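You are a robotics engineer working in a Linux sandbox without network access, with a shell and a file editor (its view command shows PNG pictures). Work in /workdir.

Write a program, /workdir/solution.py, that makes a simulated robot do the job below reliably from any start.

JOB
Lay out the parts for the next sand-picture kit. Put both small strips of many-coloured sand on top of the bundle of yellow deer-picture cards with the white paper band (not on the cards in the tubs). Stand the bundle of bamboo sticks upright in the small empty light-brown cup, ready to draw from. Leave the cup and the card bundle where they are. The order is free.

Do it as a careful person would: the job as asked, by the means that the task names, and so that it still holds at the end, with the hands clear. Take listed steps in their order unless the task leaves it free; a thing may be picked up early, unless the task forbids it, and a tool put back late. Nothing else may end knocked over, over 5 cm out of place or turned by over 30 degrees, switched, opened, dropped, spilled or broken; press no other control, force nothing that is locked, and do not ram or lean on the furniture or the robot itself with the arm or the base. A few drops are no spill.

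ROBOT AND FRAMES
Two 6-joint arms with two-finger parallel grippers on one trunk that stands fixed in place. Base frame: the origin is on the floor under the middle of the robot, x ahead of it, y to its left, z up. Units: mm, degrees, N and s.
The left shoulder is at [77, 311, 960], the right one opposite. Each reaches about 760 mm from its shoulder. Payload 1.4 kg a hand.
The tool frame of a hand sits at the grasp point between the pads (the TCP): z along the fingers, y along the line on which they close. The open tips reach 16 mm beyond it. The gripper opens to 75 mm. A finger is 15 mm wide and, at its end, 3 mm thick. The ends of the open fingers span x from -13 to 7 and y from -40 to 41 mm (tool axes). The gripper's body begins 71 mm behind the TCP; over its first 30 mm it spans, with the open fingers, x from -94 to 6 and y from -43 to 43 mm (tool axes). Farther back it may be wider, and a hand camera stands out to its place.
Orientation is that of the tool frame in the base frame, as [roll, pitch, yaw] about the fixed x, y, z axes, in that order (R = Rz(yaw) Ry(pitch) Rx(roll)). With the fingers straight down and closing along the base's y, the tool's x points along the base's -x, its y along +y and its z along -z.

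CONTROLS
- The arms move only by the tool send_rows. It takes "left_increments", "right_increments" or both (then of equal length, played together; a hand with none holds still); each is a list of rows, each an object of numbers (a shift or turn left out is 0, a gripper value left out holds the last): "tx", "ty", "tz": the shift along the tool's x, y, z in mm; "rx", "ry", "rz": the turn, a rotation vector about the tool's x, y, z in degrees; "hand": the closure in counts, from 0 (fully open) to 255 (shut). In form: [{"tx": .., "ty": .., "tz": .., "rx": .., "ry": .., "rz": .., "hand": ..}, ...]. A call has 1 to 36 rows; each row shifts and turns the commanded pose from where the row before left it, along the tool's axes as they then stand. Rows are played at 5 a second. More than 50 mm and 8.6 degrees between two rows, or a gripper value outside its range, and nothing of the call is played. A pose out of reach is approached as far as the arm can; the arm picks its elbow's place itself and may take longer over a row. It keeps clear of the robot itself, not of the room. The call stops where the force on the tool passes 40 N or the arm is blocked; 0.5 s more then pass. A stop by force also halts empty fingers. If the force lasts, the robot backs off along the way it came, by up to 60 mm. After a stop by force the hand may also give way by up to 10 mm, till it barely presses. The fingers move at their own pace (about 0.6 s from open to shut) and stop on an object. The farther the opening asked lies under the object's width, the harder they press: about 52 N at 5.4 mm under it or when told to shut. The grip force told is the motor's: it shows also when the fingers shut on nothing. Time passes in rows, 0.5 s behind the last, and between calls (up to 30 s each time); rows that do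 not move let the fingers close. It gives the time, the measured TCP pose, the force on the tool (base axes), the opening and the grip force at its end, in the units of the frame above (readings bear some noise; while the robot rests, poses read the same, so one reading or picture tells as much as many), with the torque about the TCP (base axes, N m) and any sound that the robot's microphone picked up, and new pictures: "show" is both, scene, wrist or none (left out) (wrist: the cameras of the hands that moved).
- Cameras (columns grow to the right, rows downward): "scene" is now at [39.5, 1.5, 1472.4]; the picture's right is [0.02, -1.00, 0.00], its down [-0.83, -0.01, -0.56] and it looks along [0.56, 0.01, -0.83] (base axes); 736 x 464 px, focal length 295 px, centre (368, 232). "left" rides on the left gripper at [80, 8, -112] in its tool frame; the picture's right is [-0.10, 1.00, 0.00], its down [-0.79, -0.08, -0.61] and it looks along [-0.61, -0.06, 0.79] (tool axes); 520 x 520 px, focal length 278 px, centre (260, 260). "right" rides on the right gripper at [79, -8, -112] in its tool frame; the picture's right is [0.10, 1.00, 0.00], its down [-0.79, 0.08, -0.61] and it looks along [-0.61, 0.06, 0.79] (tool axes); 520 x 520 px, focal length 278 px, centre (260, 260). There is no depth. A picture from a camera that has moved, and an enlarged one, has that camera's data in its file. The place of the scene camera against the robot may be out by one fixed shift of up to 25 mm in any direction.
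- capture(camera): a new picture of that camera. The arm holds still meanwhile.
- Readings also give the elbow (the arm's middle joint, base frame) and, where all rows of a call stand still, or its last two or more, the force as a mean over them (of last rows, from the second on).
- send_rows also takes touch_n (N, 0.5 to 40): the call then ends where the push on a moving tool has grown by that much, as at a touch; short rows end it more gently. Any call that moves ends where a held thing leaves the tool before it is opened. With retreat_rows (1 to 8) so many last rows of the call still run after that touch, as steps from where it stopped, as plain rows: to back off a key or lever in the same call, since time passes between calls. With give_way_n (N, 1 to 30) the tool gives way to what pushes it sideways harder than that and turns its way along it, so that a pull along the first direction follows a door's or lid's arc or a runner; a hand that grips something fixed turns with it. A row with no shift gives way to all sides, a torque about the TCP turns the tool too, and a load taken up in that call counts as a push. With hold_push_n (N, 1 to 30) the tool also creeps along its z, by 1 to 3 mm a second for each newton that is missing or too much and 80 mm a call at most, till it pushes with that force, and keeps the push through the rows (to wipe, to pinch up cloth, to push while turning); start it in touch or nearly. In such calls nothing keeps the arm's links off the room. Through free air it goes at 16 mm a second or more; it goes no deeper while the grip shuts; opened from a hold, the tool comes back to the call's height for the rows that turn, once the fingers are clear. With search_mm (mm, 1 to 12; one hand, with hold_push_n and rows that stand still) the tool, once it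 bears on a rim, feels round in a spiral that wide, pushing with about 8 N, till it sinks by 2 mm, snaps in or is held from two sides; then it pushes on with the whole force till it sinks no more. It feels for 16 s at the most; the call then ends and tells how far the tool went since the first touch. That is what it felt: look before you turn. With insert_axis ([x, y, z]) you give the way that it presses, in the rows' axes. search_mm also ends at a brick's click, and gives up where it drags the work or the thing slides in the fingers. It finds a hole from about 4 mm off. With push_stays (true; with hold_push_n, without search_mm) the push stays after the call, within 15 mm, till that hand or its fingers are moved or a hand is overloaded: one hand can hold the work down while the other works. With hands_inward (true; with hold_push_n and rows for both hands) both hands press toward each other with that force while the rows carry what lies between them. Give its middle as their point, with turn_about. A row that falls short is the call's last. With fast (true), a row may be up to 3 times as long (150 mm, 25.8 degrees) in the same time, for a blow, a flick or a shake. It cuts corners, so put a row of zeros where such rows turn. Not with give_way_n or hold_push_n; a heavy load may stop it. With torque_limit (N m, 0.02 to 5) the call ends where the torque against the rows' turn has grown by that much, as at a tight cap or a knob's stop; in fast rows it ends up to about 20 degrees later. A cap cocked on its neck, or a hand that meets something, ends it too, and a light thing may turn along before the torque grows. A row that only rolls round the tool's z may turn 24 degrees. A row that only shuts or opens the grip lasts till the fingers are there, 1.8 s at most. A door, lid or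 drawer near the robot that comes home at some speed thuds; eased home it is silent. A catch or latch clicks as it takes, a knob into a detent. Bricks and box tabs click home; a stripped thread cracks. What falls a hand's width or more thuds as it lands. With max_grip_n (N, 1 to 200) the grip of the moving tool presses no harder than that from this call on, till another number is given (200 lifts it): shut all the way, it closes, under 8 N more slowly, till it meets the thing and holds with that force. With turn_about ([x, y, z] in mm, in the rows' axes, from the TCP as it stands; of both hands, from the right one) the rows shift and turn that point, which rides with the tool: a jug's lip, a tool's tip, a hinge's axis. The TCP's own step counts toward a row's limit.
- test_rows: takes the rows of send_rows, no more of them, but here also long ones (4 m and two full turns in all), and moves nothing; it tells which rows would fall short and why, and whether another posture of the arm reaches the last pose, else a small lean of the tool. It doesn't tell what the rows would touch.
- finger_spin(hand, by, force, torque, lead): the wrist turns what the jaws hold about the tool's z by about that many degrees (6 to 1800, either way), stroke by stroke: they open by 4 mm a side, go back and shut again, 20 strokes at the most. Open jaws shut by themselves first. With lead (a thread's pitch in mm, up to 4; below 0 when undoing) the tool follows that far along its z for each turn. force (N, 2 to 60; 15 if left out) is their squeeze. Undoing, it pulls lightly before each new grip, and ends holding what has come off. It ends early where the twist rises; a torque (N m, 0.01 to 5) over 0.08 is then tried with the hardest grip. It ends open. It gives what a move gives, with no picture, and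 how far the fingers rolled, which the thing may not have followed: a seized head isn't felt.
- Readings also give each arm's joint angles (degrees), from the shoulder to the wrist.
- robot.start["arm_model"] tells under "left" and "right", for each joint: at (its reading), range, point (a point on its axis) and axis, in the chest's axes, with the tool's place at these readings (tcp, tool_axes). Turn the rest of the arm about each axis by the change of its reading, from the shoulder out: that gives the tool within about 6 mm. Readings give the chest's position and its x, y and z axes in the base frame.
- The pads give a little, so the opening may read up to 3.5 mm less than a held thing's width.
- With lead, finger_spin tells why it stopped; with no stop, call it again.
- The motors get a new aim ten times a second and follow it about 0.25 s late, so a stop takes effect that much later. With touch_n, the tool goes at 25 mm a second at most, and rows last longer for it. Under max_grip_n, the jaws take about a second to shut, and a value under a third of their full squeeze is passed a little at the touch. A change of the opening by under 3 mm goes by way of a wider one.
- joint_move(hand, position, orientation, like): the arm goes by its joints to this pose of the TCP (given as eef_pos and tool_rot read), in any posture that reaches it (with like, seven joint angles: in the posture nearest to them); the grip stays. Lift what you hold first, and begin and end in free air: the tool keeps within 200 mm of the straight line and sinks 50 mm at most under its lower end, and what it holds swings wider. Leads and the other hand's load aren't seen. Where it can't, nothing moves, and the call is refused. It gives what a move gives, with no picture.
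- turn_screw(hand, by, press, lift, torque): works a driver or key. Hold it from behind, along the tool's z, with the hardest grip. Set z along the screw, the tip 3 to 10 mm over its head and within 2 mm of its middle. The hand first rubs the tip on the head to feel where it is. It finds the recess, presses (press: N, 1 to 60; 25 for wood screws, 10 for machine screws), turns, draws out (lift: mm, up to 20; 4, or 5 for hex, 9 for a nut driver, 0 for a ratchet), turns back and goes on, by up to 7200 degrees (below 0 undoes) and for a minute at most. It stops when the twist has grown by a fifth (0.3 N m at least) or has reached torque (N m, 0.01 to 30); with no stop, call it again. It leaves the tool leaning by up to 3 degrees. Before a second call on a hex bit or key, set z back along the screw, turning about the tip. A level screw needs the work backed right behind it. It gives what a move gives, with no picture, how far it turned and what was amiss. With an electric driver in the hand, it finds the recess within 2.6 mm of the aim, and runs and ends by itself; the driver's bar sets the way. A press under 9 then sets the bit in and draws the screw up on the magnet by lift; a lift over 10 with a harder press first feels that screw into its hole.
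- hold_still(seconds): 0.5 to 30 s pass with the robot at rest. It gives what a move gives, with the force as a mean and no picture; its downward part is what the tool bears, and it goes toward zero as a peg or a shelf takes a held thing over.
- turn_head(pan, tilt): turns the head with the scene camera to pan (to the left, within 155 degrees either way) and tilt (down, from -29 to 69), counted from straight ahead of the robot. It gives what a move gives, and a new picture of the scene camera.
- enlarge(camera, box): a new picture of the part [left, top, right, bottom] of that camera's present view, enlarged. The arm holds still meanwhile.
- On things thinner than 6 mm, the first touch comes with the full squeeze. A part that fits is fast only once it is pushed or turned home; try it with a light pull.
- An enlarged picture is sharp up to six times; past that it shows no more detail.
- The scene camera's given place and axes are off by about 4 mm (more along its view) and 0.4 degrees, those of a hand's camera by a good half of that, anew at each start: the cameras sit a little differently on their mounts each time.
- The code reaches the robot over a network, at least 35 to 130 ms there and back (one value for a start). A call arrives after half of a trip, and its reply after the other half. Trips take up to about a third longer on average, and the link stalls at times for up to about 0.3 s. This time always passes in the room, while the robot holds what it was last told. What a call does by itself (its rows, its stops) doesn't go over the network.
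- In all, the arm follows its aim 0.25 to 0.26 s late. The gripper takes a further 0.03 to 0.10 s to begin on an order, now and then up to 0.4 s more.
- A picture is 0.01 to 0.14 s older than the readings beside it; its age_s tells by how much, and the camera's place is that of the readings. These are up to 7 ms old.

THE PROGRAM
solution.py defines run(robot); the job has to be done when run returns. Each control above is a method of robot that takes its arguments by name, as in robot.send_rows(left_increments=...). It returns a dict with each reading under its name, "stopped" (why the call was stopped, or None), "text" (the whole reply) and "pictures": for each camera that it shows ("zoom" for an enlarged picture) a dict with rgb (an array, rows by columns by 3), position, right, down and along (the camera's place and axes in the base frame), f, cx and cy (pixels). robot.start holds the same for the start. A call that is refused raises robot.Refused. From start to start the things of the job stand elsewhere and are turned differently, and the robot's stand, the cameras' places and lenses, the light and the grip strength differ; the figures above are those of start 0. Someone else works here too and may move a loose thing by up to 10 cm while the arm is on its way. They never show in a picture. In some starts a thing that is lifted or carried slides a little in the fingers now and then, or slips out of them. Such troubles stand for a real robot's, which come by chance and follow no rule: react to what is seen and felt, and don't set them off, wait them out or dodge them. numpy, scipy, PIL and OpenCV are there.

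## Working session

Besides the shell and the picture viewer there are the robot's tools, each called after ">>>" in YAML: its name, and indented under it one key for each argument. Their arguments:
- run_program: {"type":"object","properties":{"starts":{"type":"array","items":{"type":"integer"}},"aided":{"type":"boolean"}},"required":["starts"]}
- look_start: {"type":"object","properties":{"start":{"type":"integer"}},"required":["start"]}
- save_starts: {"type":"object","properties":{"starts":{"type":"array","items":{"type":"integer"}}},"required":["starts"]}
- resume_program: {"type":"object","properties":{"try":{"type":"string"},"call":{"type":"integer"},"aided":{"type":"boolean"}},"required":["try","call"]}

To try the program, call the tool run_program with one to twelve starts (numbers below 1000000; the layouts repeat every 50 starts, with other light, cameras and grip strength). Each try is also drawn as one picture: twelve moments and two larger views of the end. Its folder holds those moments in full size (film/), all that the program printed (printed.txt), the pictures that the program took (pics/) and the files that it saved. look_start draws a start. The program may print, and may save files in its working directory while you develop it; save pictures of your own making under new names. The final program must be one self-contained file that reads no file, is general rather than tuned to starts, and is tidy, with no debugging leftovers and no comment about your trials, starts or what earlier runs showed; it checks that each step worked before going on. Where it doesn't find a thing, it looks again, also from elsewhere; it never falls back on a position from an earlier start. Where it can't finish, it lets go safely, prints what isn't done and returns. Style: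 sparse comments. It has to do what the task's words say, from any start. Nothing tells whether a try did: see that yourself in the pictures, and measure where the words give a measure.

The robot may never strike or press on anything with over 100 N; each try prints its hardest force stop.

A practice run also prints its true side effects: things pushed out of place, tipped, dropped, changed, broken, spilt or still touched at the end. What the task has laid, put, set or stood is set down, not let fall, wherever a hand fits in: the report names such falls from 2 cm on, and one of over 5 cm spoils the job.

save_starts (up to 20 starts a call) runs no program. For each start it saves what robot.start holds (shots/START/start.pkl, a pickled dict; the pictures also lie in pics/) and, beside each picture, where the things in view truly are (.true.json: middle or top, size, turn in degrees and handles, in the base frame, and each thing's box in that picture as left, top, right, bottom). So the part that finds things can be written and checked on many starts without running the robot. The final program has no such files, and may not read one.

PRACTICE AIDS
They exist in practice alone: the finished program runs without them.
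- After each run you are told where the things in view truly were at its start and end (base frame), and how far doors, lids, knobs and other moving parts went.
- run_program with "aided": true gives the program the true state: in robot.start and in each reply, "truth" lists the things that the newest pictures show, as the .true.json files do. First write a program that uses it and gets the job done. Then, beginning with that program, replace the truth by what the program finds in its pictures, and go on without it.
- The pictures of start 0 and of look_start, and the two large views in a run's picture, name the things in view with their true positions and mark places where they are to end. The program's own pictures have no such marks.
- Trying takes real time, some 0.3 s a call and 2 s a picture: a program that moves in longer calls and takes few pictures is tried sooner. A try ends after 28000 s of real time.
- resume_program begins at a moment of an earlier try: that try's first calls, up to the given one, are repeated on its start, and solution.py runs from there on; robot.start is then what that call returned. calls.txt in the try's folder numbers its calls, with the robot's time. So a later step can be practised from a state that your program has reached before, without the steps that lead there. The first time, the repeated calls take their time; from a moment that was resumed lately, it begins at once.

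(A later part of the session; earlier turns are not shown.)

```bash
cd /workdir; cat src/a_head.py src/b_see.py
```

```text
"""Lay out a sand-picture kit: both sand strips onto the card bundle, the stick bundle into the cup.

All places are kept in a frame tied to the counter's tile joints. Every hand picture is aligned
to these joints, which tells where the hand truly is. Units: mm and degrees.
"""
import copy
from contextlib import suppress
from dataclasses import dataclass, replace
from functools import cached_property
from itertools import product

import cv2
import numpy as np
from scipy.optimize import least_squares
from scipy.spatial import cKDTree
from scipy.spatial.transform import Rotation

TABLE = 760.0
TILE = np.array([238.3, 228.6])
UP = np.array([0.0, 0.0, 1.0])
CARDS = np.array([117.0, 76.0, 20.0])
STRIP = np.array([54.0, 23.0, 6.0])
POD_PITCH = 13.1
# Round things as (height, radius) pairs.
CUP = ((0.0, 19.0), (48.0, 22.3))
STICKS = ((4.0, 10.3), (42.0, 13.3), (54.0, 13.9))
CUP_HEIGHT, CUP_FLOOR, STICKS_HEIGHT, STICKS_WIDTH = 48.0, 4.0, 64.0, 30.0
NAMES = {"cards": "card bundle", "strip": "sand strip", "cup": "cup", "sticks": "stick bundle"}

SHOULDER = {"left": np.array([60.0, 300.0, 960.0]), "right": np.array([60.0, -300.0, 960.0])}
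UPPER_ARM, FOREARM, ELBOW_BEND, WRIST = 264.0, 252.25, 13.76, 74.0
TOOL = np.array([44.0, 0.0, 166.3])
TIP = 16.0
OPEN, RELEASE = 75.0, 11.0
REACH = 750.0
JOINT_RANGE = np.array([[-140, 140], [-80, 112], [36, 170], [-84, 84], [-82, 82], [-112, 112]])
# How far each joint trails its command through friction, and the travel over which that builds up.
FRICTION = np.array([0.24, 0.85, 0.48, 0.35, 0.35, 0.37])
FRICTION_TRAVEL = np.array([0.25, 0.2, 0.5, 0.5, 0.35, 0.37])
SAG = np.array([0.0, 0.12, 0.0, 0.1, 0.0, 0.0])
PLATE = np.array([[-164.0, -434.0, 790.0], [164.0, 434.0, 856.0]])


def rot(axis, deg):
    c, s = np.cos(np.radians(deg)), np.sin(np.radians(deg))
    i, j = (axis + 1) % 3, (axis + 2) % 3
    R = np.eye(3)
    R[i, i] = R[j, j] = c
    R[j, i], R[i, j] = s, -s
    return R


def turn(vector):
    return cv2.Rodrigues(np.radians(np.asarray(vector, float)))[0]


def turn_between(R0, R1):
    return Rotation.from_matrix(R1 @ R0.T).as_rotvec(degrees=True)


def level(heading):
    return np.array([np.cos(np.radians(heading)), np.sin(np.radians(heading)), 0.0])


def heading_of(v):
    return np.degrees(np.arctan2(v[1], v[0]))


def wrap(value, period=360.0):
    return (value + period / 2) % period - period / 2


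def grid(xs, ys, zs):
    return np.stack(np.meshgrid(xs, ys, zs), -1).reshape(-1, 3).astype(float)


def apart(a, b):
    return float(np.hypot(a[0] - b[0], a[1] - b[1]))


class View:
    """A picture with its camera's pose and its colour masks."""

    def __init__(self, picture):
        self.rgb, self.f = picture["rgb"], picture["f"]
        self.centre = np.array([picture["cx"], picture["cy"]], float)
        self.position = np.array(picture["position"], float)
        self.axes = np.stack([picture["right"], picture["down"], picture["along"]], 1)
        self.cover = False
        self.hsv = self.colours()
        self.joints = self.find_joints()

    def moved(self, R, t):
        view = copy.copy(self)
        view.position, view.axes = R @ self.position + t, R @ self.axes
        return view

    def rays(self, uv):
        xy = (np.asarray(uv, float) - self.centre) / self.f
        return xy @ self.axes[:, :2].T + self.axes[:, 2]

    def on_plane(self, uv, z):
        d = self.rays(uv)
        return self.position + d * ((z - self.position[2]) / np.minimum(d[..., 2:], -0.02))

    def project(self, p):
        d = (np.asarray(p, float) - self.position) @ self.axes
        return self.centre + self.f * d[..., :2] / np.maximum(d[..., 2:], 5.0)

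    def pixels(self, points):
        """Row and column indices of the points, or of the picture's nearest border."""
        return tuple(self.project(points).astype(int).clip(0, np.array(self.rgb.shape[1::-1]) - 1).T[::-1])

    def pixel_size(self, p):
        return max((p - self.position) @ self.axes[:, 2], 5.0) / self.f

    def colours(self):
        """Hue, saturation and brightness, with the white tiles as the reference."""
        image = cv2.GaussianBlur(self.rgb.astype(np.float32), (0, 0), 0.8)
        sample = image[::4, ::4].reshape(-1, 3)
        top, low = sample.max(1), sample.min(1)
        pale = sample[(low > 85) & (top < 252) & (top - low < 0.18 * top)]
        white = np.median(pale / pale.mean(1, keepdims=True), 0) * np.median(pale) if len(pale) > 50 else 180.0
        return cv2.split(cv2.cvtColor((image / white).astype(np.float32), cv2.COLOR_RGB2HSV))

    def colour(self, hue, spread, low, high=1.0, bright=0.2):
        h, s, v = self.hsv
        return (abs(wrap(h - hue)) < spread) & (s > low) & (s <= high) & (v > bright)

    @cached_property
    def hidden(self):
        """Where dark parts of the robot block the view."""
        _, s, v = self.hsv
        return morph(((v < 0.47) & (s < 0.22)) | (v < 0.12), cv2.MORPH_OPEN, 3) | self.cover

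    @property
    def visible(self):
        return np.pad(~self.hidden[1:-1, 1:-1], 1)

    def silhouette(self, points):
        mask, points = np.zeros(self.rgb.shape[:2], np.uint8), points[(points - self.position) @ self.axes[:, 2] > 8]
        if len(points):
            cv2.fillConvexPoly(mask, cv2.convexHull(np.rint(self.project(points) - 0.5).astype(np.int32)), 1)
        return mask > 0

    def find_joints(self):
        """Sub-pixel points on thin dark lines between pale areas, and the lines' directions."""
        grey = cv2.GaussianBlur(np.log(self.rgb.astype(np.float32).mean(2) + 8), (0, 0), 1.5)
        gx, gy, gxx, gyy, gxy = (cv2.Sobel(grey, -1, i, j, scale=0.125 * (i + j))
                                 for i, j in ((1, 0), (0, 1), (2, 0), (0, 2), (1, 1)))
        across = 0.5 * np.arctan2(2 * gxy, gxx - gyy)
        curve = (gxx + gyy) / 2 + np.hypot((gxx - gyy) / 2, gxy)
        nx, ny = np.cos(across), np.sin(across)
        shift = -(gx * nx + gy * ny) / np.maximum(curve, 1e-6)
        ridge = (curve > 0.004) & (abs(shift * nx) <= 0.55) & (abs(shift * ny) <= 0.55)
        v, u = np.nonzero(np.pad(ridge[7:-7, 7:-7], 7))
        normal = np.stack([nx[v, u], ny[v, u]], 1)
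        uv = np.stack([u, v], 1) + normal * shift[v, u, None] + 0.5
        _, sat, val = self.hsv
        a, b = (tuple((uv + side * 5.5 * normal).astype(int).T[::-1]) for side in (1, -1))
        pale = (np.maximum(sat[a], sat[b]) < 0.14) & (val[a] > 0.48) & (abs(val[a] - val[b]) < 0.12 * val[a])
        return uv[pale], normal[pale] @ [[0, 1], [-1, 0]]


def morph(mask, operation, radius):
    size = 2 * int(round(radius)) + 1
    kernel = cv2.getStructuringElement(cv2.MORPH_ELLIPSE, (size, size))
    return cv2.morphologyEx(mask.astype(np.uint8), operation, kernel) > 0


def joints_on_table(view, within):
    uv, along = view.joints
    p = view.on_plane(uv, TABLE)
    d = view.on_plane(uv + along, TABLE) - p
    near = np.linalg.norm(p[:, :2] - view.position[:2], axis=1) < within
    return uv[near], p[near], np.degrees(np.arctan2(d[near, 1], d[near, 0]))


def robust_fit(residuals, x, mean, information, scales, noise=1.0):
    """Gauss-Newton with a prior and outlier weights that tighten; gives x and its information."""
    for scale in scales:
        for _ in range(3):
            r = residuals(x)
            J = np.stack([(residuals(x + step) - r) / 1e-3 for step in np.eye(len(x)) * 1e-3], 1)
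            w = (abs(J).max(1) < 500) / (1 + (r / scale) ** 2) ** 2 / (noise * scale) ** 2
            H = J.T @ (J * w[:, None]) + information
            x = x - np.linalg.solve(H, J.T @ (w * r) + information @ (x - mean))
    return x, H


class Tiles:
    """The lattice of tile joints as the scene camera sees it, and that camera's tilt and height."""

    def __init__(self, view):
        uv, p, direction = joints_on_table(view, 1000)
        angle = np.degrees(np.angle(np.exp(4j * np.radians(direction)).sum())) / 4
        for _ in range(3):
            off = wrap(direction - angle, 90)
            angle += np.median(off[abs(off) < 6])
        uv, p, direction = (a[abs(off) < 6] for a in (uv, p, direction))
        _, self.angle, self.phase, scale = max(
            self.vote(view, p, direction, a, s) for a in (angle, angle + 90) for s in np.arange(0.95, 1.05, 0.005))
        family = self.family(direction)

        def residuals(x):
            self.angle, self.phase = x[0], x[1:3]
            R = turn([x[3], x[4], 0])
            self.correction = R, view.position - R @ view.position + x[5] * UP
            return self.misfit(view.moved(*self.correction), uv, family)

        x = np.array([self.angle, *self.phase, 0, 0, (scale - 1) * (view.position[2] - TABLE)])
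        x, _ = robust_fit(residuals, x, x, np.diag(np.array([2, 20, 20, 0.4, 0.4, 10]) ** -2.0), (3, 1.5, 0.7), 5)
        good = abs(residuals(x)) < 1.2
        p = view.moved(*self.correction).on_plane(uv, TABLE)[:, :2]
        self.seen = []
        for k in (0, 1):
            points = p[good & (family == k)]
            dense = cKDTree(points).query_ball_point(points, 25, return_length=True) >= 12
            self.seen.append(cKDTree(points[dense]))

    @staticmethod
    def vote(view, p, direction, angle, scale):
        coordinates = (view.position + (p - view.position) * scale) @ rot(2, angle)
        family = (abs(wrap(direction - angle, 180)) < 45).astype(int)
        total, phase = 0, []
        for k in (0, 1):
            counts = np.histogram(coordinates[family == k, k] % TILE[k], 120, (0, TILE[k]))[0]
            counts = sum(np.roll(counts, i) * (3 - abs(i)) for i in range(-2, 3))
            total += counts.max()
            phase.append((counts.argmax() + 0.5) * TILE[k] / 120)
        return total, angle, tuple(phase), scale

    def family(self, direction):
        return (abs(wrap(direction - self.angle, 180)) < 45).astype(int)

    def misfit(self, view, uv, family):
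        """Pixel distances of points from the nearest joint of their family."""
        normal = rot(2, self.angle).T[family]
        d = view.on_plane(uv, TABLE) - view.position
        off = wrap(((d + view.position) * normal).sum(1) - np.asarray(self.phase)[family], TILE[family])
        return off * view.f / np.linalg.norm(d, axis=1) * -d[:, 2] / np.hypot(d[:, 2], (d * normal).sum(1))

    def align(self, view_at, mean, covariance):
        """The parameters with which view_at(parameters) fits the joints best, or None."""
        information, results = np.linalg.inv(covariance), []
        for scales in ((25, 12, 6, 3), (8, 4, 2)):
            x = mean
            for gate, steps in ((60, scales), (15, (2, 1))):
                uv, p, direction = joints_on_table(view_at(x), 700)
                family = self.family(direction)
                distance = np.choose(family, [tree.query(p[:, :2])[0] for tree in self.seen])
                keep = (distance < gate) & (abs(wrap(direction - self.angle, 90)) < gate / 4 + 2)
                uv, family = uv[keep], family[keep]
                if len(uv) < 60:
                    break
                x, H = robust_fit(lambda y: self.misfit(view_at(y), uv, family), x, mean, information, steps, 4)
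            else:
                good = abs(self.misfit(view_at(x), uv, family)) < 1.5
                surprise = (x - mean) @ information @ (x - mean)
                if good.sum() > 100 and surprise < 60:
                    results.append((good.sum() - surprise, x, np.linalg.inv(H)))
        return max(results, key=lambda r: r[0])[1:] if results else None


@dataclass(eq=False)
class Thing:
    """A thing's foot point and axes; round things have their axis as z."""
    kind: str
    foot: np.ndarray
    axes: np.ndarray
    score: float = 1.0
    seen: float = 1.0

    @property
    def heading(self):
        return heading_of(self.axes[:, 0])

    @property
    def upright(self):
        return self.axes[2, 2] > 0.8

    @property
    def middle(self):
        return self.foot + self.axes[:, 2] * SHAPES[self.kind][:, 2].max() / 2

    @property
    def points(self):
        return self.foot + SHAPES[self.kind] @ self.axes.T

    def grown(self, factor):
        return self.middle + (self.points - self.middle) * factor

    def local(self, p):
        return (p - self.foot) @ self.axes


def box_shape(size):
    return np.array([[x, y, z] for x in (-0.5, 0.5) for y in (-0.5, 0.5) for z in (0, 1)]) * size


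def round_shape(profile):
    return np.array([level(a) * r + z * UP for z, r in profile for a in range(0, 360, 15)])


SHAPES = {"cards": box_shape(CARDS), "strip": box_shape(STRIP), "cup": round_shape(CUP), "sticks": round_shape(STICKS)}


def standing(kind, x):
    return Thing(kind, np.array([x[0], x[1], TABLE]), rot(2, x[2] if len(x) > 2 else 0))


def lying_sticks(x):
    axes = rot(2, x[2]) @ rot(1, 88)
    return Thing("sticks", np.array([x[0], x[1], TABLE + 14]) - axes[:, 2] * STICKS[-1][0] / 2, axes)


def in_reach(p):
    return p[0] > 0 and min(apart(p, s) for s in SHOULDER.values()) < REACH


class Patch:
    """A coloured patch of a view, to be matched with a thing's silhouette."""

    def __init__(self, view, mask, hidden):
        self.view, self.mask = view, mask
        self.hidden = morph(hidden, cv2.MORPH_DILATE, 3)
        self.hidden[:2] = self.hidden[-2:] = self.hidden[:, :2] = self.hidden[:, -2:] = True
        contours = cv2.findContours(mask.astype(np.uint8), cv2.RETR_EXTERNAL, cv2.CHAIN_APPROX_NONE)[0]
        edge = np.vstack(contours)[:, 0] if contours else np.zeros((0, 2), int)
        edge = edge[~self.hidden[edge[:, 1], edge[:, 0]]]
        self.edge = edge[::len(edge) // 250 + 1] + 0.5

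    def hull(self, thing):
        uv = self.view.project(thing.points)
        return uv[cv2.convexHull(uv.astype(np.float32), returnPoints=False)[:, 0]]

    def misfit(self, thing):
        """How far each edge point lies outside the silhouette, in mm."""
        hull = self.hull(thing)
        normal = (np.roll(hull, -1, 0) - hull) @ [[0, -1], [1, 0]]
        normal /= np.linalg.norm(normal, axis=1, keepdims=True) + 1e-9
        outside = (self.edge @ normal.T - (hull * normal).sum(1)).max(1) + 0.5
        return outside * self.view.pixel_size(thing.middle)

    def rate(self, thing):
        """The thing with its overlap score and the share of it that is in view."""
        model, free = self.view.silhouette(thing.points), ~self.hidden
        area = cv2.contourArea(self.hull(thing).astype(np.float32))
        score = (model & self.mask & free).sum() / max(((model | self.mask) & free).sum(), 1)
        return replace(thing, score=score, seen=(model & free).sum() / max(area, 1))

    def fit(self, make, starts):
        found = []
        for x in starts if len(self.edge) > 15 else ():
            for scale in (4, 1):
                x = least_squares(lambda y: self.misfit(make(y)), x, loss="cauchy", f_scale=scale, max_nfev=25).x
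            found.append(self.rate(make(x)))
        return found


def blobs(view, mask, z, smallest, largest):
    """Connected parts of a mask whose area at height z is within bounds: (place, label), and the labels."""
    count, labels, stats, centres = cv2.connectedComponentsWithStats(mask.astype(np.uint8))
    parts = []
    for i in range(1, count):
        p = view.on_plane(centres[i] + 0.5, z)
        if stats[i, 4] >= 5 and smallest < stats[i, 4] * view.pixel_size(p) ** 2 < largest and in_reach(p):
            parts.append((p, i))
    return parts, labels


def filled(mask):
    contours = cv2.findContours(mask.astype(np.uint8), cv2.RETR_EXTERNAL, cv2.CHAIN_APPROX_SIMPLE)[0]
    return cv2.drawContours(np.zeros(mask.shape, np.uint8), contours, -1, 1, -1) > 0


def hull_of(mask):
    v, u = np.nonzero(mask)
    return cv2.convexHull(np.stack([u, v], 1).astype(np.int32))[:, 0]


def convex(mask):
    return cv2.fillConvexPoly(np.zeros(mask.shape, np.uint8), hull_of(mask), 1) > 0


def stands_free(view, thing):
    """Whether mostly bare counter, or the cards, show around the thing."""
    radius = 85 if thing.kind == "cards" else 50
    ring = view.pixels([[*thing.middle[:2], TABLE] + radius * level(a) for a in range(0, 360, 10)])
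    visible = view.visible[ring] & ~view.silhouette(thing.grown(1.3))[ring]
    bare = (view.hsv[1][ring] < 0.115) | (view.colour(59, 10, 0)[ring] & (thing.kind != "cards"))
    return visible.sum() > 5 and bare[visible].mean() > 0.65


def best(view, things, score, seen, known):
    """The likeliest of the things that fit well enough, with enough of them in view."""
    def moved(thing):
        return np.inf if known is None else apart(thing.foot, known.foot)

    things = [t for t in things if t.score > score and t.seen > seen and in_reach(t.foot)]
    things.sort(key=lambda t: t.score + 0.1 * t.seen + 0.15 * (moved(t) < 120), reverse=True)
    return next((t for t in things if moved(t) < 20 or stands_free(view, t)), None)


def card_guesses(outline):
    """Poses that put the cards' corners on those of a possibly cut-off outline."""
    edges = np.roll(outline, -1, 0) - outline
    longest = edges[np.argsort(-np.linalg.norm(edges, axis=1))[:3]]
    for heading in {round(heading_of(e) / 5) * 5 % 90 + quarter for e in longest for quarter in (0, 90)}:
        axes = rot(2, heading)[:2, :2]
        low, high = (outline @ axes).min(0), (outline @ axes).max(0)
        options = [{a + s / 2, b - s / 2} if b - a < s - 10 else {(a + b) / 2} for a, b, s in zip(low, high, CARDS)]
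        yield from ([*(axes @ middle), heading] for middle in product(*options))


def find_cards(view, known=None, cover=False):
    """The yellow bundle with a band across its middle; where a known pose fits as well as any, that one."""
    top = TABLE + CARDS[2]
    yellow = morph(view.colour(59, 13, 0.16, bright=0.12), cv2.MORPH_OPEN, 1).astype(np.uint8)
    for r, g, _ in pod_rows(view, top):
        cv2.circle(yellow, tuple(map(int, (r + g) / 2)), int(0.5 * apart(r, g)) + 1, 0, -1)
    pods = morph(view.colour(59, 180, 0.25) & ~view.colour(59, 16, 0), cv2.MORPH_DILATE, 1)
    parts, labels = blobs(view, yellow, top, 15, 16000)
    found = []
    for seed, _ in blobs(view, yellow, top, 400, 16000)[0]:
        if any(apart(seed, t.foot) < 50 and t.score > 0.8 for t in found):
            continue
        mask = np.isin(labels, [i for p, i in parts if apart(p, seed) < 100])
        patch = Patch(view, convex(mask), view.hidden | cover)
        patch.edge = patch.edge[morph(mask, cv2.MORPH_DILATE, 1.5)[tuple(patch.edge.astype(int).T[::-1])]]
        guesses = card_guesses(view.on_plane(hull_of(mask) + 0.5, top)[:, :2])
        guesses = sorted(guesses, key=lambda x: -patch.rate(standing("cards", x)).score)[:4]
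        if known is not None and apart(known.foot, seed) < 80:
            guesses.append([*known.foot[:2], known.heading])
        for cards in patch.fit(lambda x: standing("cards", x), guesses):
            band = view.pixels(cards.foot + grid((-6, 6), range(-32, 33, 4), [CARDS[2]]) @ cards.axes.T)
            in_view = ~(patch.hidden | pods)[band]
            if known is not None and apart(known.foot, cards.foot) < 8 and abs(wrap(known.heading - cards.heading, 180)) < 8:
                found.append(replace(cards, score=cards.score + 0.04))
            elif in_view.sum() < 8 or mask[band][in_view].mean() < 0.4:
                found.append(cards)
    return best(view, found, 0.84, 0.12, known)


def wood_mask(view, size):
    """The bamboo's strong orange-brown, with the gaps between single sticks closed."""
    mask = view.colour(24, 22, 0.44, bright=0.1)
    return filled(morph(morph(mask, cv2.MORPH_CLOSE, 1.2 / size), cv2.MORPH_OPEN, max(1.5 / size, 1)))


def near_size(view):
    return (view.position[2] - TABLE - 30) * 1.1 / view.f


def find_sticks(view, known=None):
    parts, labels = blobs(view, wood_mask(view, near_size(view)), TABLE + 30, 300, 4000)
    found = []
    for p, i in parts:
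        patch = Patch(view, convex(labels == i), view.hidden)
        found += patch.fit(lambda x: standing("sticks", x), [p[:2]])
        v, u = np.nonzero(patch.mask)
        flat = view.on_plane(np.stack([u, v], 1), TABLE + 14)
        axis = np.linalg.eigh(np.cov(flat[:, :2].T))[1][:, 1]
        red = view.colour(4, 11, 0.45, bright=0.1)[v, u]
        if red.sum() > 3 and (flat[red].mean(0) - flat.mean(0))[:2] @ axis < 0:
            axis = -axis
        lying = patch.fit(lying_sticks, [[*flat.mean(0)[:2], heading_of(axis)]])
        found += [replace(t, score=t.score - 0.03) for t in lying]
    return best(view, found, 0.7, 0.5, known)


def find_cup(view, known=None, cover=False):
    size = near_size(view)
    wood = morph(wood_mask(view, size), cv2.MORPH_DILATE, 2.5 / size)
    brown = view.colour(27, 13, 0.115, 0.5, 0.3) & ~wood
    brown = filled(morph(morph(brown, cv2.MORPH_OPEN, max(0.8 / size, 1)), cv2.MORPH_CLOSE, 2 / size))
    parts, labels = blobs(view, brown, TABLE + 24, 120, 5000)
    foreign = morph(view.colour(27, 180, 0.2) & ~view.colour(27, 15, 0), cv2.MORPH_OPEN, 2)
    found = []
    for seed, _ in blobs(view, brown, TABLE + 24, 400, 5000)[0]:
        mask = np.isin(labels, [i for p, i in parts if apart(p, seed) < 45])
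        found += Patch(view, mask, view.hidden | wood | foreign | cover).fit(lambda x: standing("cup", x), [seed[:2]])
    parts, labels = blobs(view, filled(brown | wood), TABLE + 24, 1200, 5000)
    for seed, i in parts:
        full = Patch(view, labels == i, view.hidden | foreign | cover).fit(lambda x: standing("cup", x), [seed[:2]])
        found += [replace(cup, score=cup.score - 0.1) for cup in full]
    return best(view, found, 0.72, 0.5, known)


def on_cards(cards, p, margin=0.0):
    return cards is not None and bool(np.all(abs(cards.local(p)[..., :2]) < CARDS[:2] / 2 - margin))


def gap_between(a, b):
    """The gap between the outlines of two box-shaped things; negative if they overlap."""
    return max((np.maximum(corners.min(0), -corners.max(0)) - SHAPES[box.kind].max(0))[:2].max()
               for box, corners in ((a, a.local(b.points)), (b, b.local(a.points))))


def pod_rows(view, z):
    """Pixels of the red, green and blue pod of every strip that lies at about that height."""
    masks = (morph(view.colour(hue, spread, 0.25), cv2.MORPH_CLOSE, 3) for hue, spread in ((354, 16), (132, 24), (218, 18)))
    red, green, blue = ([p for p, _ in blobs(view, mask, z, 14, 450)[0]] for mask in masks)
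    rows = []
    for g in green:
        pairs = [(np.linalg.norm((r + 2 * b) / 3 - g) + abs(apart(r, b) - 3 * POD_PITCH) / 3, r, b)
                 for r in red if apart(r, g) < 40 for b in blue if apart(b, g) < 22]
        error, r, b = min(pairs, key=lambda pair: pair[0], default=(np.inf, None, None))
        if error < 6:
            rows.append(view.project(np.array([r, g, b])))
    return rows


def strip_at(view, row, z, rise=(0, 0, 0)):
    """The strip over height z with its pods that much higher; the score is its length against the true one."""
    r, g, b = (view.on_plane(uv, z + 3.5 + more) for uv, more in zip(row, rise))
    middle = 0.43 * r + 0.21 * g + 0.36 * b
    return Thing("strip", np.array([*middle[:2], z]), rot(2, heading_of(b - r)), np.linalg.norm(b - r) / 3 / POD_PITCH)


def strip_by_cards(view, row, cards):
    """A strip near the cards may lie on them, lie beside them or lean on their edge."""
    top, flat = strip_at(view, row, TABLE + CARDS[2]), strip_at(view, row, TABLE)
    if on_cards(cards, top.points, -6):
        return top
    options = [(0, top)] * on_cards(cards, top.foot) + [(0, flat)] * int(gap_between(flat, cards) > -3)
    for rise, high_end in (((3, 14, 20), 1), ((20, 9, 3), -1)):
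        ramp = strip_at(view, row, TABLE, rise)
        if on_cards(cards, ramp.foot + high_end * 24 * ramp.axes[:, 0], -4) and not on_cards(cards, ramp.foot, 3):
            options.append((0.03, ramp))
    return min(options, key=lambda option: option[0] + abs(option[1].score - 1), default=(0, flat))[1]


def find_strips(view, cards):
    """Strips on the bare counter or at the card bundle; those in a finished kit are left out."""
    strips = []
    for row in pod_rows(view, TABLE + 12):
        strip = strip_at(view, row, TABLE)
        ring = strip.foot + np.array([level(a) * [36, 20, 0] for a in range(0, 360, 15)]) @ strip.axes.T
        if cards is not None and apart(cards.foot, strip.foot) < 120:
            strips.append(strip_by_cards(view, row, cards))
        elif view.colour(56, 16, 0.12)[view.pixels(ring)].mean() < 0.4:
            strips.append(strip)
    return strips


def coloured_share(view, points, cover, if_hidden):
    """How much of the outline of these points shows something other than the bare counter."""
    area = view.silhouette(points) & ~morph(view.hidden | cover, cv2.MORPH_DILATE, 3)
    coloured = view.colour(42, 30, 0.115) | view.colour(0, 180, 0.3)
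    return coloured[area].mean() if area.sum() > 150 else if_hidden


def base_shift(view):
    """Where the robot's base lies in the head camera's frame, judged by the corners of its dark plate."""
    grey = np.log(view.rgb.astype(np.float32).mean(2) + 8)
    steps = np.arange(-36, 36, 0.5)
    x, y, z = PLATE[1]

    def edge(points, outward):
        uv = view.project(points + steps[:, None, None] * outward).astype(np.float32) - 0.5
        profile = cv2.remap(grey, uv, None, cv2.INTER_LINEAR)
        change = np.percentile(abs(profile[6:] - profile[:-6]), 60, axis=1)
        first = np.argmax(change > 0.15)
        return [steps[3 + first + change[first:first + 6].argmax()] * outward] if first else []

    shift = sum(edge(grid([x], np.linspace(-400, 400, 81), [z]), level(0)), np.zeros(3))
    sides = [s for sign in (1, -1) for s in edge(shift + grid(x - np.arange(4, 20, 2), [sign * y], [z]), level(90 * sign))]
    return shift + (np.mean(sides, 0) if sides else 0)


def camera_shift(view, p, R):
    """How far the hand camera sits from its given place (tool axes), judged by the open fingertips."""
    grey = cv2.GaussianBlur(view.rgb.astype(np.float32).mean(2), (0, 0), 0.7)
    xs, ys = np.arange(-8, 19, 0.1), np.arange(27.5, 50, 0.1)
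    x, y = np.meshgrid(xs, ys, indexing="ij")
    tips = []
    for sign in (1, -1):
        uv = view.project(p + np.stack([x, sign * y, np.full(x.shape, TIP)], -1) @ R.T) - 0.5
        image = cv2.remap(grey, uv.astype(np.float32), None, cv2.INTER_LINEAR)
        dark, light = np.percentile(image, [5, 70])
        labels = cv2.connectedComponents((image < (dark + light) / 2).astype(np.uint8))[1]
        if light < 1.8 * dark or not labels[0].any():
            return None
        finger = labels == np.bincount(labels[0][labels[0] > 0]).argmax()
        end = np.nonzero(finger.sum(1) > 10)[0].max(initial=0)
        band = finger[max(end - 40, 0):end - 15]
        if not 50 < end < len(xs) - 5 or abs(band.sum(1).mean() - 50) > 8:
            return None
        tips.append([xs[end], sign * ys[np.nonzero(band)[1]].mean(), TIP])
    a, b = np.array(tips)
    if abs(a[0] - b[0]) > 1.3:
        return None
    camera = (view.position - p) @ R
    return np.array([5.7, 0, TIP]) - camera - ((a + b) / 2 - camera) * 80.9 / (a[1] - b[1])
```

```bash
cd /workdir; cat src/c_arm.py
```

```text
class Setback(Exception):
    """A step did not work out; the job goes on from a fresh look."""


@dataclass
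class Pose:
    p: np.ndarray
    R: np.ndarray

    def shifted(self, up=0.0, back=0.0):
        return Pose(self.p + up * UP - back * self.R[:, 2], self.R)

    def carries(self, thing):
        """A thing given in tool axes, in the counter's frame."""
        return replace(thing, foot=self.p + self.R @ thing.foot, axes=self.R @ thing.axes)

    def grips(self, thing):
        """A thing given in the counter's frame, in tool axes."""
        return replace(thing, foot=(thing.foot - self.p) @ self.R, axes=self.R.T @ thing.axes)


def forward(side, q):
    pitch = q[1] + q[2] + q[3]
    angles = np.radians([q[1], q[1] + q[2] - ELBOW_BEND, pitch])
    links = np.array([UPPER_ARM, FOREARM, WRIST])
    swing = rot(2, q[0])
    R = swing @ rot(1, pitch) @ rot(0, q[4]) @ rot(2, q[5])
    return Pose(SHOULDER[side] + swing @ [20 + links @ np.sin(angles), 0, links @ np.cos(angles)] + R @ TOOL, R)


def inverse(side, pose):
    """Joint angles with the elbow up; out of reach, those of the stretched arm."""
    w = pose.p - pose.R @ TOOL - SHOULDER[side]
    swing = heading_of(w)
    M = rot(2, -swing) @ pose.R
    pitch = np.arctan2(M[0, 2], M[2, 2]) % (2 * np.pi)
    r, z = np.hypot(w[0], w[1]) - 20 - WRIST * np.sin(pitch), w[2] - WRIST * np.cos(pitch)
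    bend = np.arccos(np.clip((r * r + z * z - UPPER_ARM ** 2 - FOREARM ** 2) / (2 * UPPER_ARM * FOREARM), -1, 1))
    lift = np.arctan2(r, z) - np.arctan2(FOREARM * np.sin(bend), UPPER_ARM + FOREARM * np.cos(bend))
    q = np.degrees([0, lift, bend, pitch - lift - bend, -np.arcsin(M[1, 2]), np.arctan2(M[1, 0], M[1, 1])])
    return q + [swing, 0, ELBOW_BEND, -ELBOW_BEND, 0, 0]


def fingertips_at(point, heading, lean):
    """The pose whose lowest fingertip edge is at the point; a positive lean tips the fingers toward heading."""
    R = rot(2, heading) @ rot(1, 180 - lean)
    p = point - R @ [-1.5, 0, TIP - 5]
    p[2] = point[2] - min((R @ [x, 0, TIP])[2] for x in (-7, 5.5))
    return Pose(p, R)


# A finger's back edge and thickness at each tool z, and balls (x, y, z, radius) for the rest of the hand.
FINGER = np.array([[x, y, z] for z, back, thick in ((16, -7, 3), (10, -13, 4), (4, -18, 5), (-4, -25, 7), (-13, -33, 11),
                                                    (-24, -42, 17), (-37, -60, 26), (-48, -96, 27), (-58, -96, 27))
                   for x in np.linspace(back, 6, 2 + (6 - back) // 12) for y in (0, thick)])
BODY = np.vstack([np.c_[grid(np.linspace(-90, 2, 6), np.linspace(-40, 40, 5), [-62, -85]), np.full(60, 10)],
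                  np.c_[grid([0, 25, 50, 70], [-8, 8], [-118]), np.full(8, 12)],
                  [[87, -8, -120, 22], [87, 8, -120, 22], [-44, 0, -115, 36], [-44, 0, -166, 62]]])


def hand_balls(pose, opening, load=None):
    finger = FINGER + [0, opening / 2, 0]
    balls = np.vstack([np.pad(np.vstack([finger, finger * [1, -1, 1]]), ((0, 0), (0, 1))), BODY])
    if load is not None:
        balls = np.vstack([balls, np.pad(load.foot + solid_points(load.kind) @ load.axes.T, ((0, 0), (0, 1)))])
    return pose.p + balls[:, :3] @ pose.R.T, balls[:, 3]


def solid_points(kind):
    if kind == "strip":
        return grid(np.linspace(-0.5, 0.5, 5), [-0.5, 0, 0.5], [0, 1]) * STRIP
    return round_shape(((0, 13), (20, 14), (40, 15.5), (STICKS_HEIGHT, 15.5)))[::3]


def outside(excess):
    return np.linalg.norm(np.maximum(excess, 0), axis=1) + np.minimum(excess.max(1), 0)


def body_distance(points):
    """From the robot's base plate and its shoulders."""
    plate = outside(abs(points - PLATE.mean(0)) - (PLATE[1] - PLATE[0]) / 2)
    shoulders = [np.maximum(np.hypot(*(points - s)[:, :2].T) - 60, abs(points[:, 2] - 950) - 100) for s in SHOULDER.values()]
    return np.min([plate, *shoulders], 0)


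def distance_to(thing, points):
    q = thing.local(points)
    if thing.kind in ("cards", "strip"):
        size = CARDS if thing.kind == "cards" else STRIP
        return outside(abs(q - size[2] / 2 * UP) - size / 2)
    radius, height = (CUP[-1][1], CUP_HEIGHT) if thing.kind == "cup" else (STICKS_WIDTH / 2, STICKS_HEIGHT)
    return outside(np.stack([np.hypot(q[:, 0], q[:, 1]) - radius, abs(q[:, 2] - height / 2) - height / 2], 1))


class Scene:
    """What is known to lie on the counter."""
    CELL, CORNER, CLUTTER_HEIGHT = 3.0, np.array([-100.0, -900.0]), 14.0

    def __init__(self):
        self.cards = self.cup = self.sticks = self.dropped = None
        self.strips, self.places, self.base = [], [], np.zeros(3)
        self.clutter = np.full((350, 600), 999.0)

    @property
    def things(self):
        return [t for t in (self.cards, self.cup, self.sticks, *self.strips) if t is not None]

    @property
    def missing(self):
        return [kind for kind in ("cards", "cup", "sticks") if getattr(self, kind) is None] + ["strip"] * (2 - len(self.strips))

    @property
    def out_of_place(self):
        """The sticks and strips that are not at their goal, or got there only by falling."""
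        things = [t for t in (self.sticks, *self.strips) if t is not None]
        alike = [t for t in things if self.dropped and t.kind == self.dropped.kind and self.dropped.foot[2] > t.foot[2] + 18]
        fallen = min(alike, key=lambda t: apart(t.foot, self.dropped.foot), default=None)
        return [t for t in things if t is fallen or not self.is_at_goal(t)]

    def goal_of(self, thing):
        return self.cards if thing.kind == "strip" else self.cup

    def support(self, thing):
        """The cards or the cup, if the thing rests on or in them."""
        goal = self.goal_of(thing)
        return goal if goal is not None and thing.upright and distance_to(goal, thing.foot[None])[0] < 0.5 else None

    def is_at_goal(self, thing):
        if thing.kind == "sticks":
            return self.support(thing) is not None and apart(thing.foot, self.cup.foot) < 13
        return on_cards(self.cards, thing.points, -6) and all(gap_between(thing, s) > -5 for s in self.strips if s is not thing)

    def seat_sticks(self):
        if self.sticks is not None and self.support(self.sticks) is not None:
            self.sticks.foot[2] = TABLE + CUP_FLOOR

    def add(self, thing):
        if thing.kind == "strip":
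            self.strips.append(thing)
        else:
            self.sticks = thing

    def remove(self, thing):
        self.strips = [s for s in self.strips if s is not thing]
        self.sticks = None if thing is self.sticks else self.sticks
        if self.dropped is not None and self.dropped.kind == thing.kind:
            self.dropped = None

    def behind_plate(self, view):
        view.cover = view.silhouette(self.base + grid(*np.linspace(PLATE[0] - 2, PLATE[1] + 2, 20).T))
        return view

    def observe(self, views):
        """Find everything anew in the head's view, or what is missing in the last of the hand views after it."""
        for kind, find in (("cards", find_cards), ("cup", find_cup), ("sticks", find_sticks)):
            if len(views) == 1 or getattr(self, kind) is None:
                setattr(self, kind, find(views[-1], getattr(self, kind)))
        self.seat_sticks()
        self.strips = []
        for view in views:
            self.strips += [s for s in find_strips(view, self.cards) if all(apart(s.foot, t.foot) > 14 for t in self.strips)]
        self.strips = sorted(self.strips, key=lambda s: apart(s.foot, (self.cards or s).foot))[:2]
        self.places += [t.foot for t in self.things if all(apart(t.foot, p) > 30 for p in self.places)]
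        self.map_clutter(views[0])

    def map_clutter(self, view):
        """Distances from whatever else is coloured or dark on the counter."""
        rows, columns = np.indices(self.clutter.shape)
        points = np.stack([rows * self.CELL + self.CORNER[0], columns * self.CELL + self.CORNER[1], 0 * rows + TABLE], -1)
        own = sum(view.silhouette(t.grown(1.25)) for t in self.things) + view.cover
        _, s, v = view.hsv
        uv = view.project(points).astype(np.float32)
        coloured, dark = (cv2.remap(morph(m & (own == 0), cv2.MORPH_OPEN, 2).astype(np.uint8), uv, None, cv2.INTER_NEAREST) > 0
                          for m in ((s > 0.25) & (v > 0.25), v < 0.3))
        free = ~(coloured | (dark & (points[..., 0] > 280)))
        self.clutter = (cv2.distanceTransform(free.astype(np.uint8), cv2.DIST_L2, 5) - 0.5) * self.CELL

    def room_at(self, points):
        cells = np.rint((points[..., :2] - self.CORNER) / self.CELL).astype(int).clip(0, np.array(self.clutter.shape) - 1)
        return self.clutter[cells[..., 0], cells[..., 1]]


class Arm:
    """One arm, with a running estimate of how its joints and base differ from their readings."""

    def __init__(self, link, side, scene):
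        self.link, self.side, self.scene = link, side, scene
        self.offsets = np.zeros(9)
        self.covariance = np.diag(np.array([2.5] * 6 + [10, 10, 8]) ** 2)
        self.lead = np.zeros(6)
        self.shifts, self.failed = [], []
        self.load = self.aim = None
        self.held_width, self.aligned = 0.0, False
        self.parked = np.array([95.0 if side == "left" else -95.0, -10, 100, 80, 0, 0])
        self.hand_view()

    def read(self, name):
        return self.link.readings[f"{self.side}_{name}"]

    @property
    def joints(self):
        R = Rotation.from_euler("xyz", self.read("tool_rot"), degrees=True).as_matrix()
        return inverse(self.side, Pose(np.array(self.read("eef_pos")), R))

    @property
    def opening(self):
        return self.read("opening")

    @property
    def pose(self):
        return self.pose_at(self.joints)

    def pose_at(self, q, offsets=None):
        offsets = self.offsets if offsets is None else offsets
        pose = forward(self.side, q + offsets[:6])
        return Pose(pose.p + offsets[6:], pose.R)

    def solve(self, pose):
        return inverse(self.side, Pose(pose.p - self.offsets[6:], pose.R)) - self.offsets[:6]

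    def leeway(self, pose):
        """Degrees left to the nearest joint limit; negative out of reach."""
        q = self.solve(pose)
        bend = q[2] + self.offsets[2] - JOINT_RANGE[2, 0] + 4
        return min((q - JOINT_RANGE[:, 0]).min(), (JOINT_RANGE[:, 1] - q).min(), bend)

    def own_room(self, pose, opening, load=None):
        """The hand's distance from the robot's body, both as it is and as the robot reads it."""
        if pose.p[0] > 480:
            return 99.0
        points, radii = hand_balls(pose, opening, load)
        true = (body_distance(points - self.scene.base) - radii).min()
        points, radii = hand_balls(forward(self.side, self.solve(pose)), opening)
        return min(true, (body_distance(points) - radii).min()) - 5

    def clearance(self, pose, opening, ignore=(), load=None, floor=False):
        """The hand's distance from everything known; the fingertips may touch the counter unless floor is set."""
        points, radii = hand_balls(pose, opening, load)
        height = points[:, 2] - TABLE
        distances = [np.maximum(self.scene.room_at(points), height - Scene.CLUTTER_HEIGHT),
                     np.where(floor | (np.linalg.norm(points - pose.p, axis=1) > 62), height, 99)]
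        distances += [distance_to(t, points) for t in self.scene.things if t not in ignore]
        return min((np.min(distances, 0) - radii).min(), self.own_room(pose, opening, load))

    def rows(self, path, speed):
        """Increments along a path of joint angles, eased at both ends."""
        dense = np.vstack([np.linspace(a, b, 12, endpoint=False) for a, b in zip(path, path[1:])] + [path[-1]])
        poses = [forward(self.side, q) for q in dense]
        cost = np.cumsum([0] + [max(np.linalg.norm(b.p - a.p) / speed, np.linalg.norm(turn_between(a.R, b.R)) / 7.5) + 1e-9
                                for a, b in zip(poses, poses[1:])])
        count = int(np.ceil(cost[-1]))
        weights = np.r_[0.5, np.ones(count - 1), 0.5] if count > 1 else np.ones(1)
        marks = np.r_[0, np.cumsum(weights)] * cost[-1] / weights.sum()
        poses = [forward(self.side, np.array([np.interp(m, cost, column) for column in dense.T])) for m in marks]
        steps = [[*((b.p - a.p) @ a.R), *(turn_between(a.R, b.R) @ a.R)] for a, b in zip(poses, poses[1:])]
        return [dict(zip(("tx", "ty", "tz", "rx", "ry", "rz"), map(float, step))) for step in steps]

    def send(self, rows, opening=None, **options):
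        if opening is not None:
            rows[0]["hand"] = int(np.clip(round(255 * (1 - opening / OPEN)), 0, 255))
        for i in range(0, len(rows), 36):
            reply = self.link.call("send_rows", **{f"{self.side}_increments": rows[i:i + 36]}, **options)
            if reply["stopped"]:
                break
        return reply

    def check(self, reply, held_up=False):
        trouble = reply["stopped"] or ("out of reach" if "out of reach" in reply["text"] else held_up and "held up")
        if trouble:
            self.relax()
        if self.load is not None and self.opening < self.held_width - 6:
            self.scene.dropped, self.load, self.aim = self.pose.carries(self.load), None, None
            raise Setback(f"the {NAMES[self.scene.dropped.kind]} slipped out of the fingers")
        if trouble:
            raise Setback(f"the {self.side} arm did not get there: {trouble}")

    def relax(self):
        """Make the present pose the commanded one, so that the hand stops pushing."""
        self.lead = np.zeros(6)
        with suppress(Setback):
            self.link.call("joint_move", hand=self.side, position=self.read("eef_pos"),
                           orientation=self.read("tool_rot"), like=self.read("joint angles"))

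    def move(self, path, speed, opening=None):
        """Through these joint angles; the command leads each joint by what its friction holds back."""
        start, path = self.joints, np.clip(path, *(JOINT_RANGE + [-3, 3]).T)
        commands = [start + self.lead]
        for a, b in zip([start, *path], path):
            lead = FRICTION * np.tanh((b - a) / FRICTION_TRAVEL) - SAG
            commands += [a + lead, b + lead]
        reply = self.send(self.rows(commands, speed), opening)
        short = path[-1] - self.joints
        self.lead = lead + 0.75 * short
        self.check(reply, abs(short).max() > 4.5 or np.linalg.norm(self.pose_at(path[-1]).p - self.pose.p) > 22)

    def line(self, goal, opening=None):
        self.move([self.solve(goal)], 10.0, opening)

    def settle(self, goal, across=1.5, vertical=2.0):
        for _ in range(5):
            error = goal.p - self.pose.p
            if np.hypot(*error[:2]) < across and abs(error[2]) < vertical:
                return
            self.line(goal)
        if np.linalg.norm(goal.p - self.pose.p) > 3 * max(across, vertical):
            raise Setback(f"the {self.side} hand does not settle")

    def lower(self, goal, step=10.0):
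        """Straight down in short steps; gives the height over the goal at which the hand came to rest."""
        while (height := self.pose.p[2] - goal.p[2]) > 1.2:
            self.line(goal.shifted(max(height - step, 0) if height > step + 3 else 0))
            if height - (self.pose.p[2] - goal.p[2]) < 0.3 * min(height, step):
                break
        return self.pose.p[2] - goal.p[2]

    def path_is_clear(self, path, opening, margin):
        ends = [self.clearance(self.pose_at(q), opening, load=self.load, floor=True) for q in (path[0], path[-1])]
        dense = np.vstack([np.linspace(a, b, 2 + int(abs(b - a).max() / 2)) for a, b in zip(path, path[1:])])
        poses = [self.pose_at(q) for q in dense]
        for pose in poses:
            needed = min(margin, *(c - 3 + 0.25 * np.linalg.norm(pose.p - end.p) for c, end in zip(ends, (poses[0], poses[-1]))))
            if self.clearance(pose, opening, load=self.load, floor=True) < needed:
                return False
        return True

    def above(self, pose, height, opening):
        """A reachable pose that much higher: straight up, or else partly back along the fingers."""
        for back in (0, 0.25, 0.5, 0.75, 1):
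            higher = pose.shifted(height * (1 + back * pose.R[2, 2]), height * back)
            if self.leeway(higher) > 0 and self.own_room(higher, opening) > 0:
                return higher
        return self.pose_at((self.solve(pose) - np.array([0, 0.15, 0, 0, 0, 0]) * height).clip(*JOINT_RANGE.T))

    def lift(self, height, straight=16.0):
        clear = self.pose.shifted(straight)
        self.move([self.solve(clear), self.solve(self.above(clear, height - straight, self.opening))], 10.0)

    def route(self, goal, opening, must):
        def raised(q, height):
            return self.solve(self.above(self.pose_at(q), height, opening))

        start = self.joints
        options = [[]]
        for height in (25, 55, 90, 140):
            a, b = raised(start, height), raised(goal, height)
            options += [[a, b], [a, raised((a + b) / 2, height), b]]
        a, b = raised(start, 50), raised(goal, 50)
        for lift, bend, wrist in ((20, 85, 65), (0, 90, 60)):
            c, d = (np.array([q[0], lift, bend, wrist, 0, q[5]]) for q in (start, goal))
            options += [[a, c, b], [a, d, b], [a, c, d, b]]
        for margin in (28, 15, 5):
            for via in options:
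                if self.path_is_clear([start, *via, goal], opening, margin):
                    return [start, *via, goal]
        if not must:
            raise Setback(f"the {self.side} arm has no clear way")
        return [start, *options[-1], goal]

    def travel(self, goal, opening=None, must=False):
        path = self.route(self.solve(goal), max(self.opening, opening or 0), must)
        self.move(path[1:], 40.0 if self.load is None else 28.0, opening)

    def park(self):
        if abs(self.joints - self.parked).max() > 12:
            self.travel(self.pose_at(self.parked), must=True)

    def hand_view(self):
        """The newest hand picture, with the camera's place on the hand corrected."""
        view, read = View(self.link.readings["pictures"][self.side]), forward(self.side, self.joints)
        if self.opening > OPEN - 1.5 and (shift := camera_shift(view, read.p, read.R)) is not None:
            self.shifts.append(shift)
        if self.shifts:
            view.position += read.R @ np.median(self.shifts, 0)
        return view

    def look(self):
        """A hand picture, placed by the tile joints; this also corrects the arm's offsets."""
        self.check(self.send([{}], show="wrist"))
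        view, q = self.hand_view(), self.joints
        read = forward(self.side, q)

        def view_at(offsets):
            true = self.pose_at(q, offsets)
            R = true.R @ read.R.T
            return view.moved(R, true.p - R @ read.p)

        drift = np.diag(np.array([0.3, 0.4, 0.5, 0.8, 0.4, 0.4, 1, 1, 1]) ** 2)
        result = self.link.tiles.align(view_at, self.offsets, self.covariance + drift)
        if result is not None:
            self.offsets, self.covariance = result
        self.aligned = result is not None
        return self.scene.behind_plate(view_at(self.offsets))

    def set_opening(self, opening):
        self.send([{}], opening)

    def release(self):
        """Ease off first, or the opening fingers drag what they rest on."""
        self.line(self.pose.shifted(1.5))
        self.load = None
        self.set_opening(self.opening + RELEASE + 2)

    def grip(self, force, low, high):
        self.send([{}], 0, max_grip_n=force)
        self.send([{}])
        self.held_width = self.opening
        return low < self.opening < high


class Link:
    """The robot, with its latest readings."""

    def __init__(self, robot):
        self.robot, self.readings, self.tiles = robot, dict(robot.start), None

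    def call(self, name, **arguments):
        try:
            reply = getattr(self.robot, name)(**arguments)
        except self.robot.Refused as refusal:
            raise Setback(f"{name} was refused: {refusal}") from None
        self.readings.update(reply)
        return reply
```

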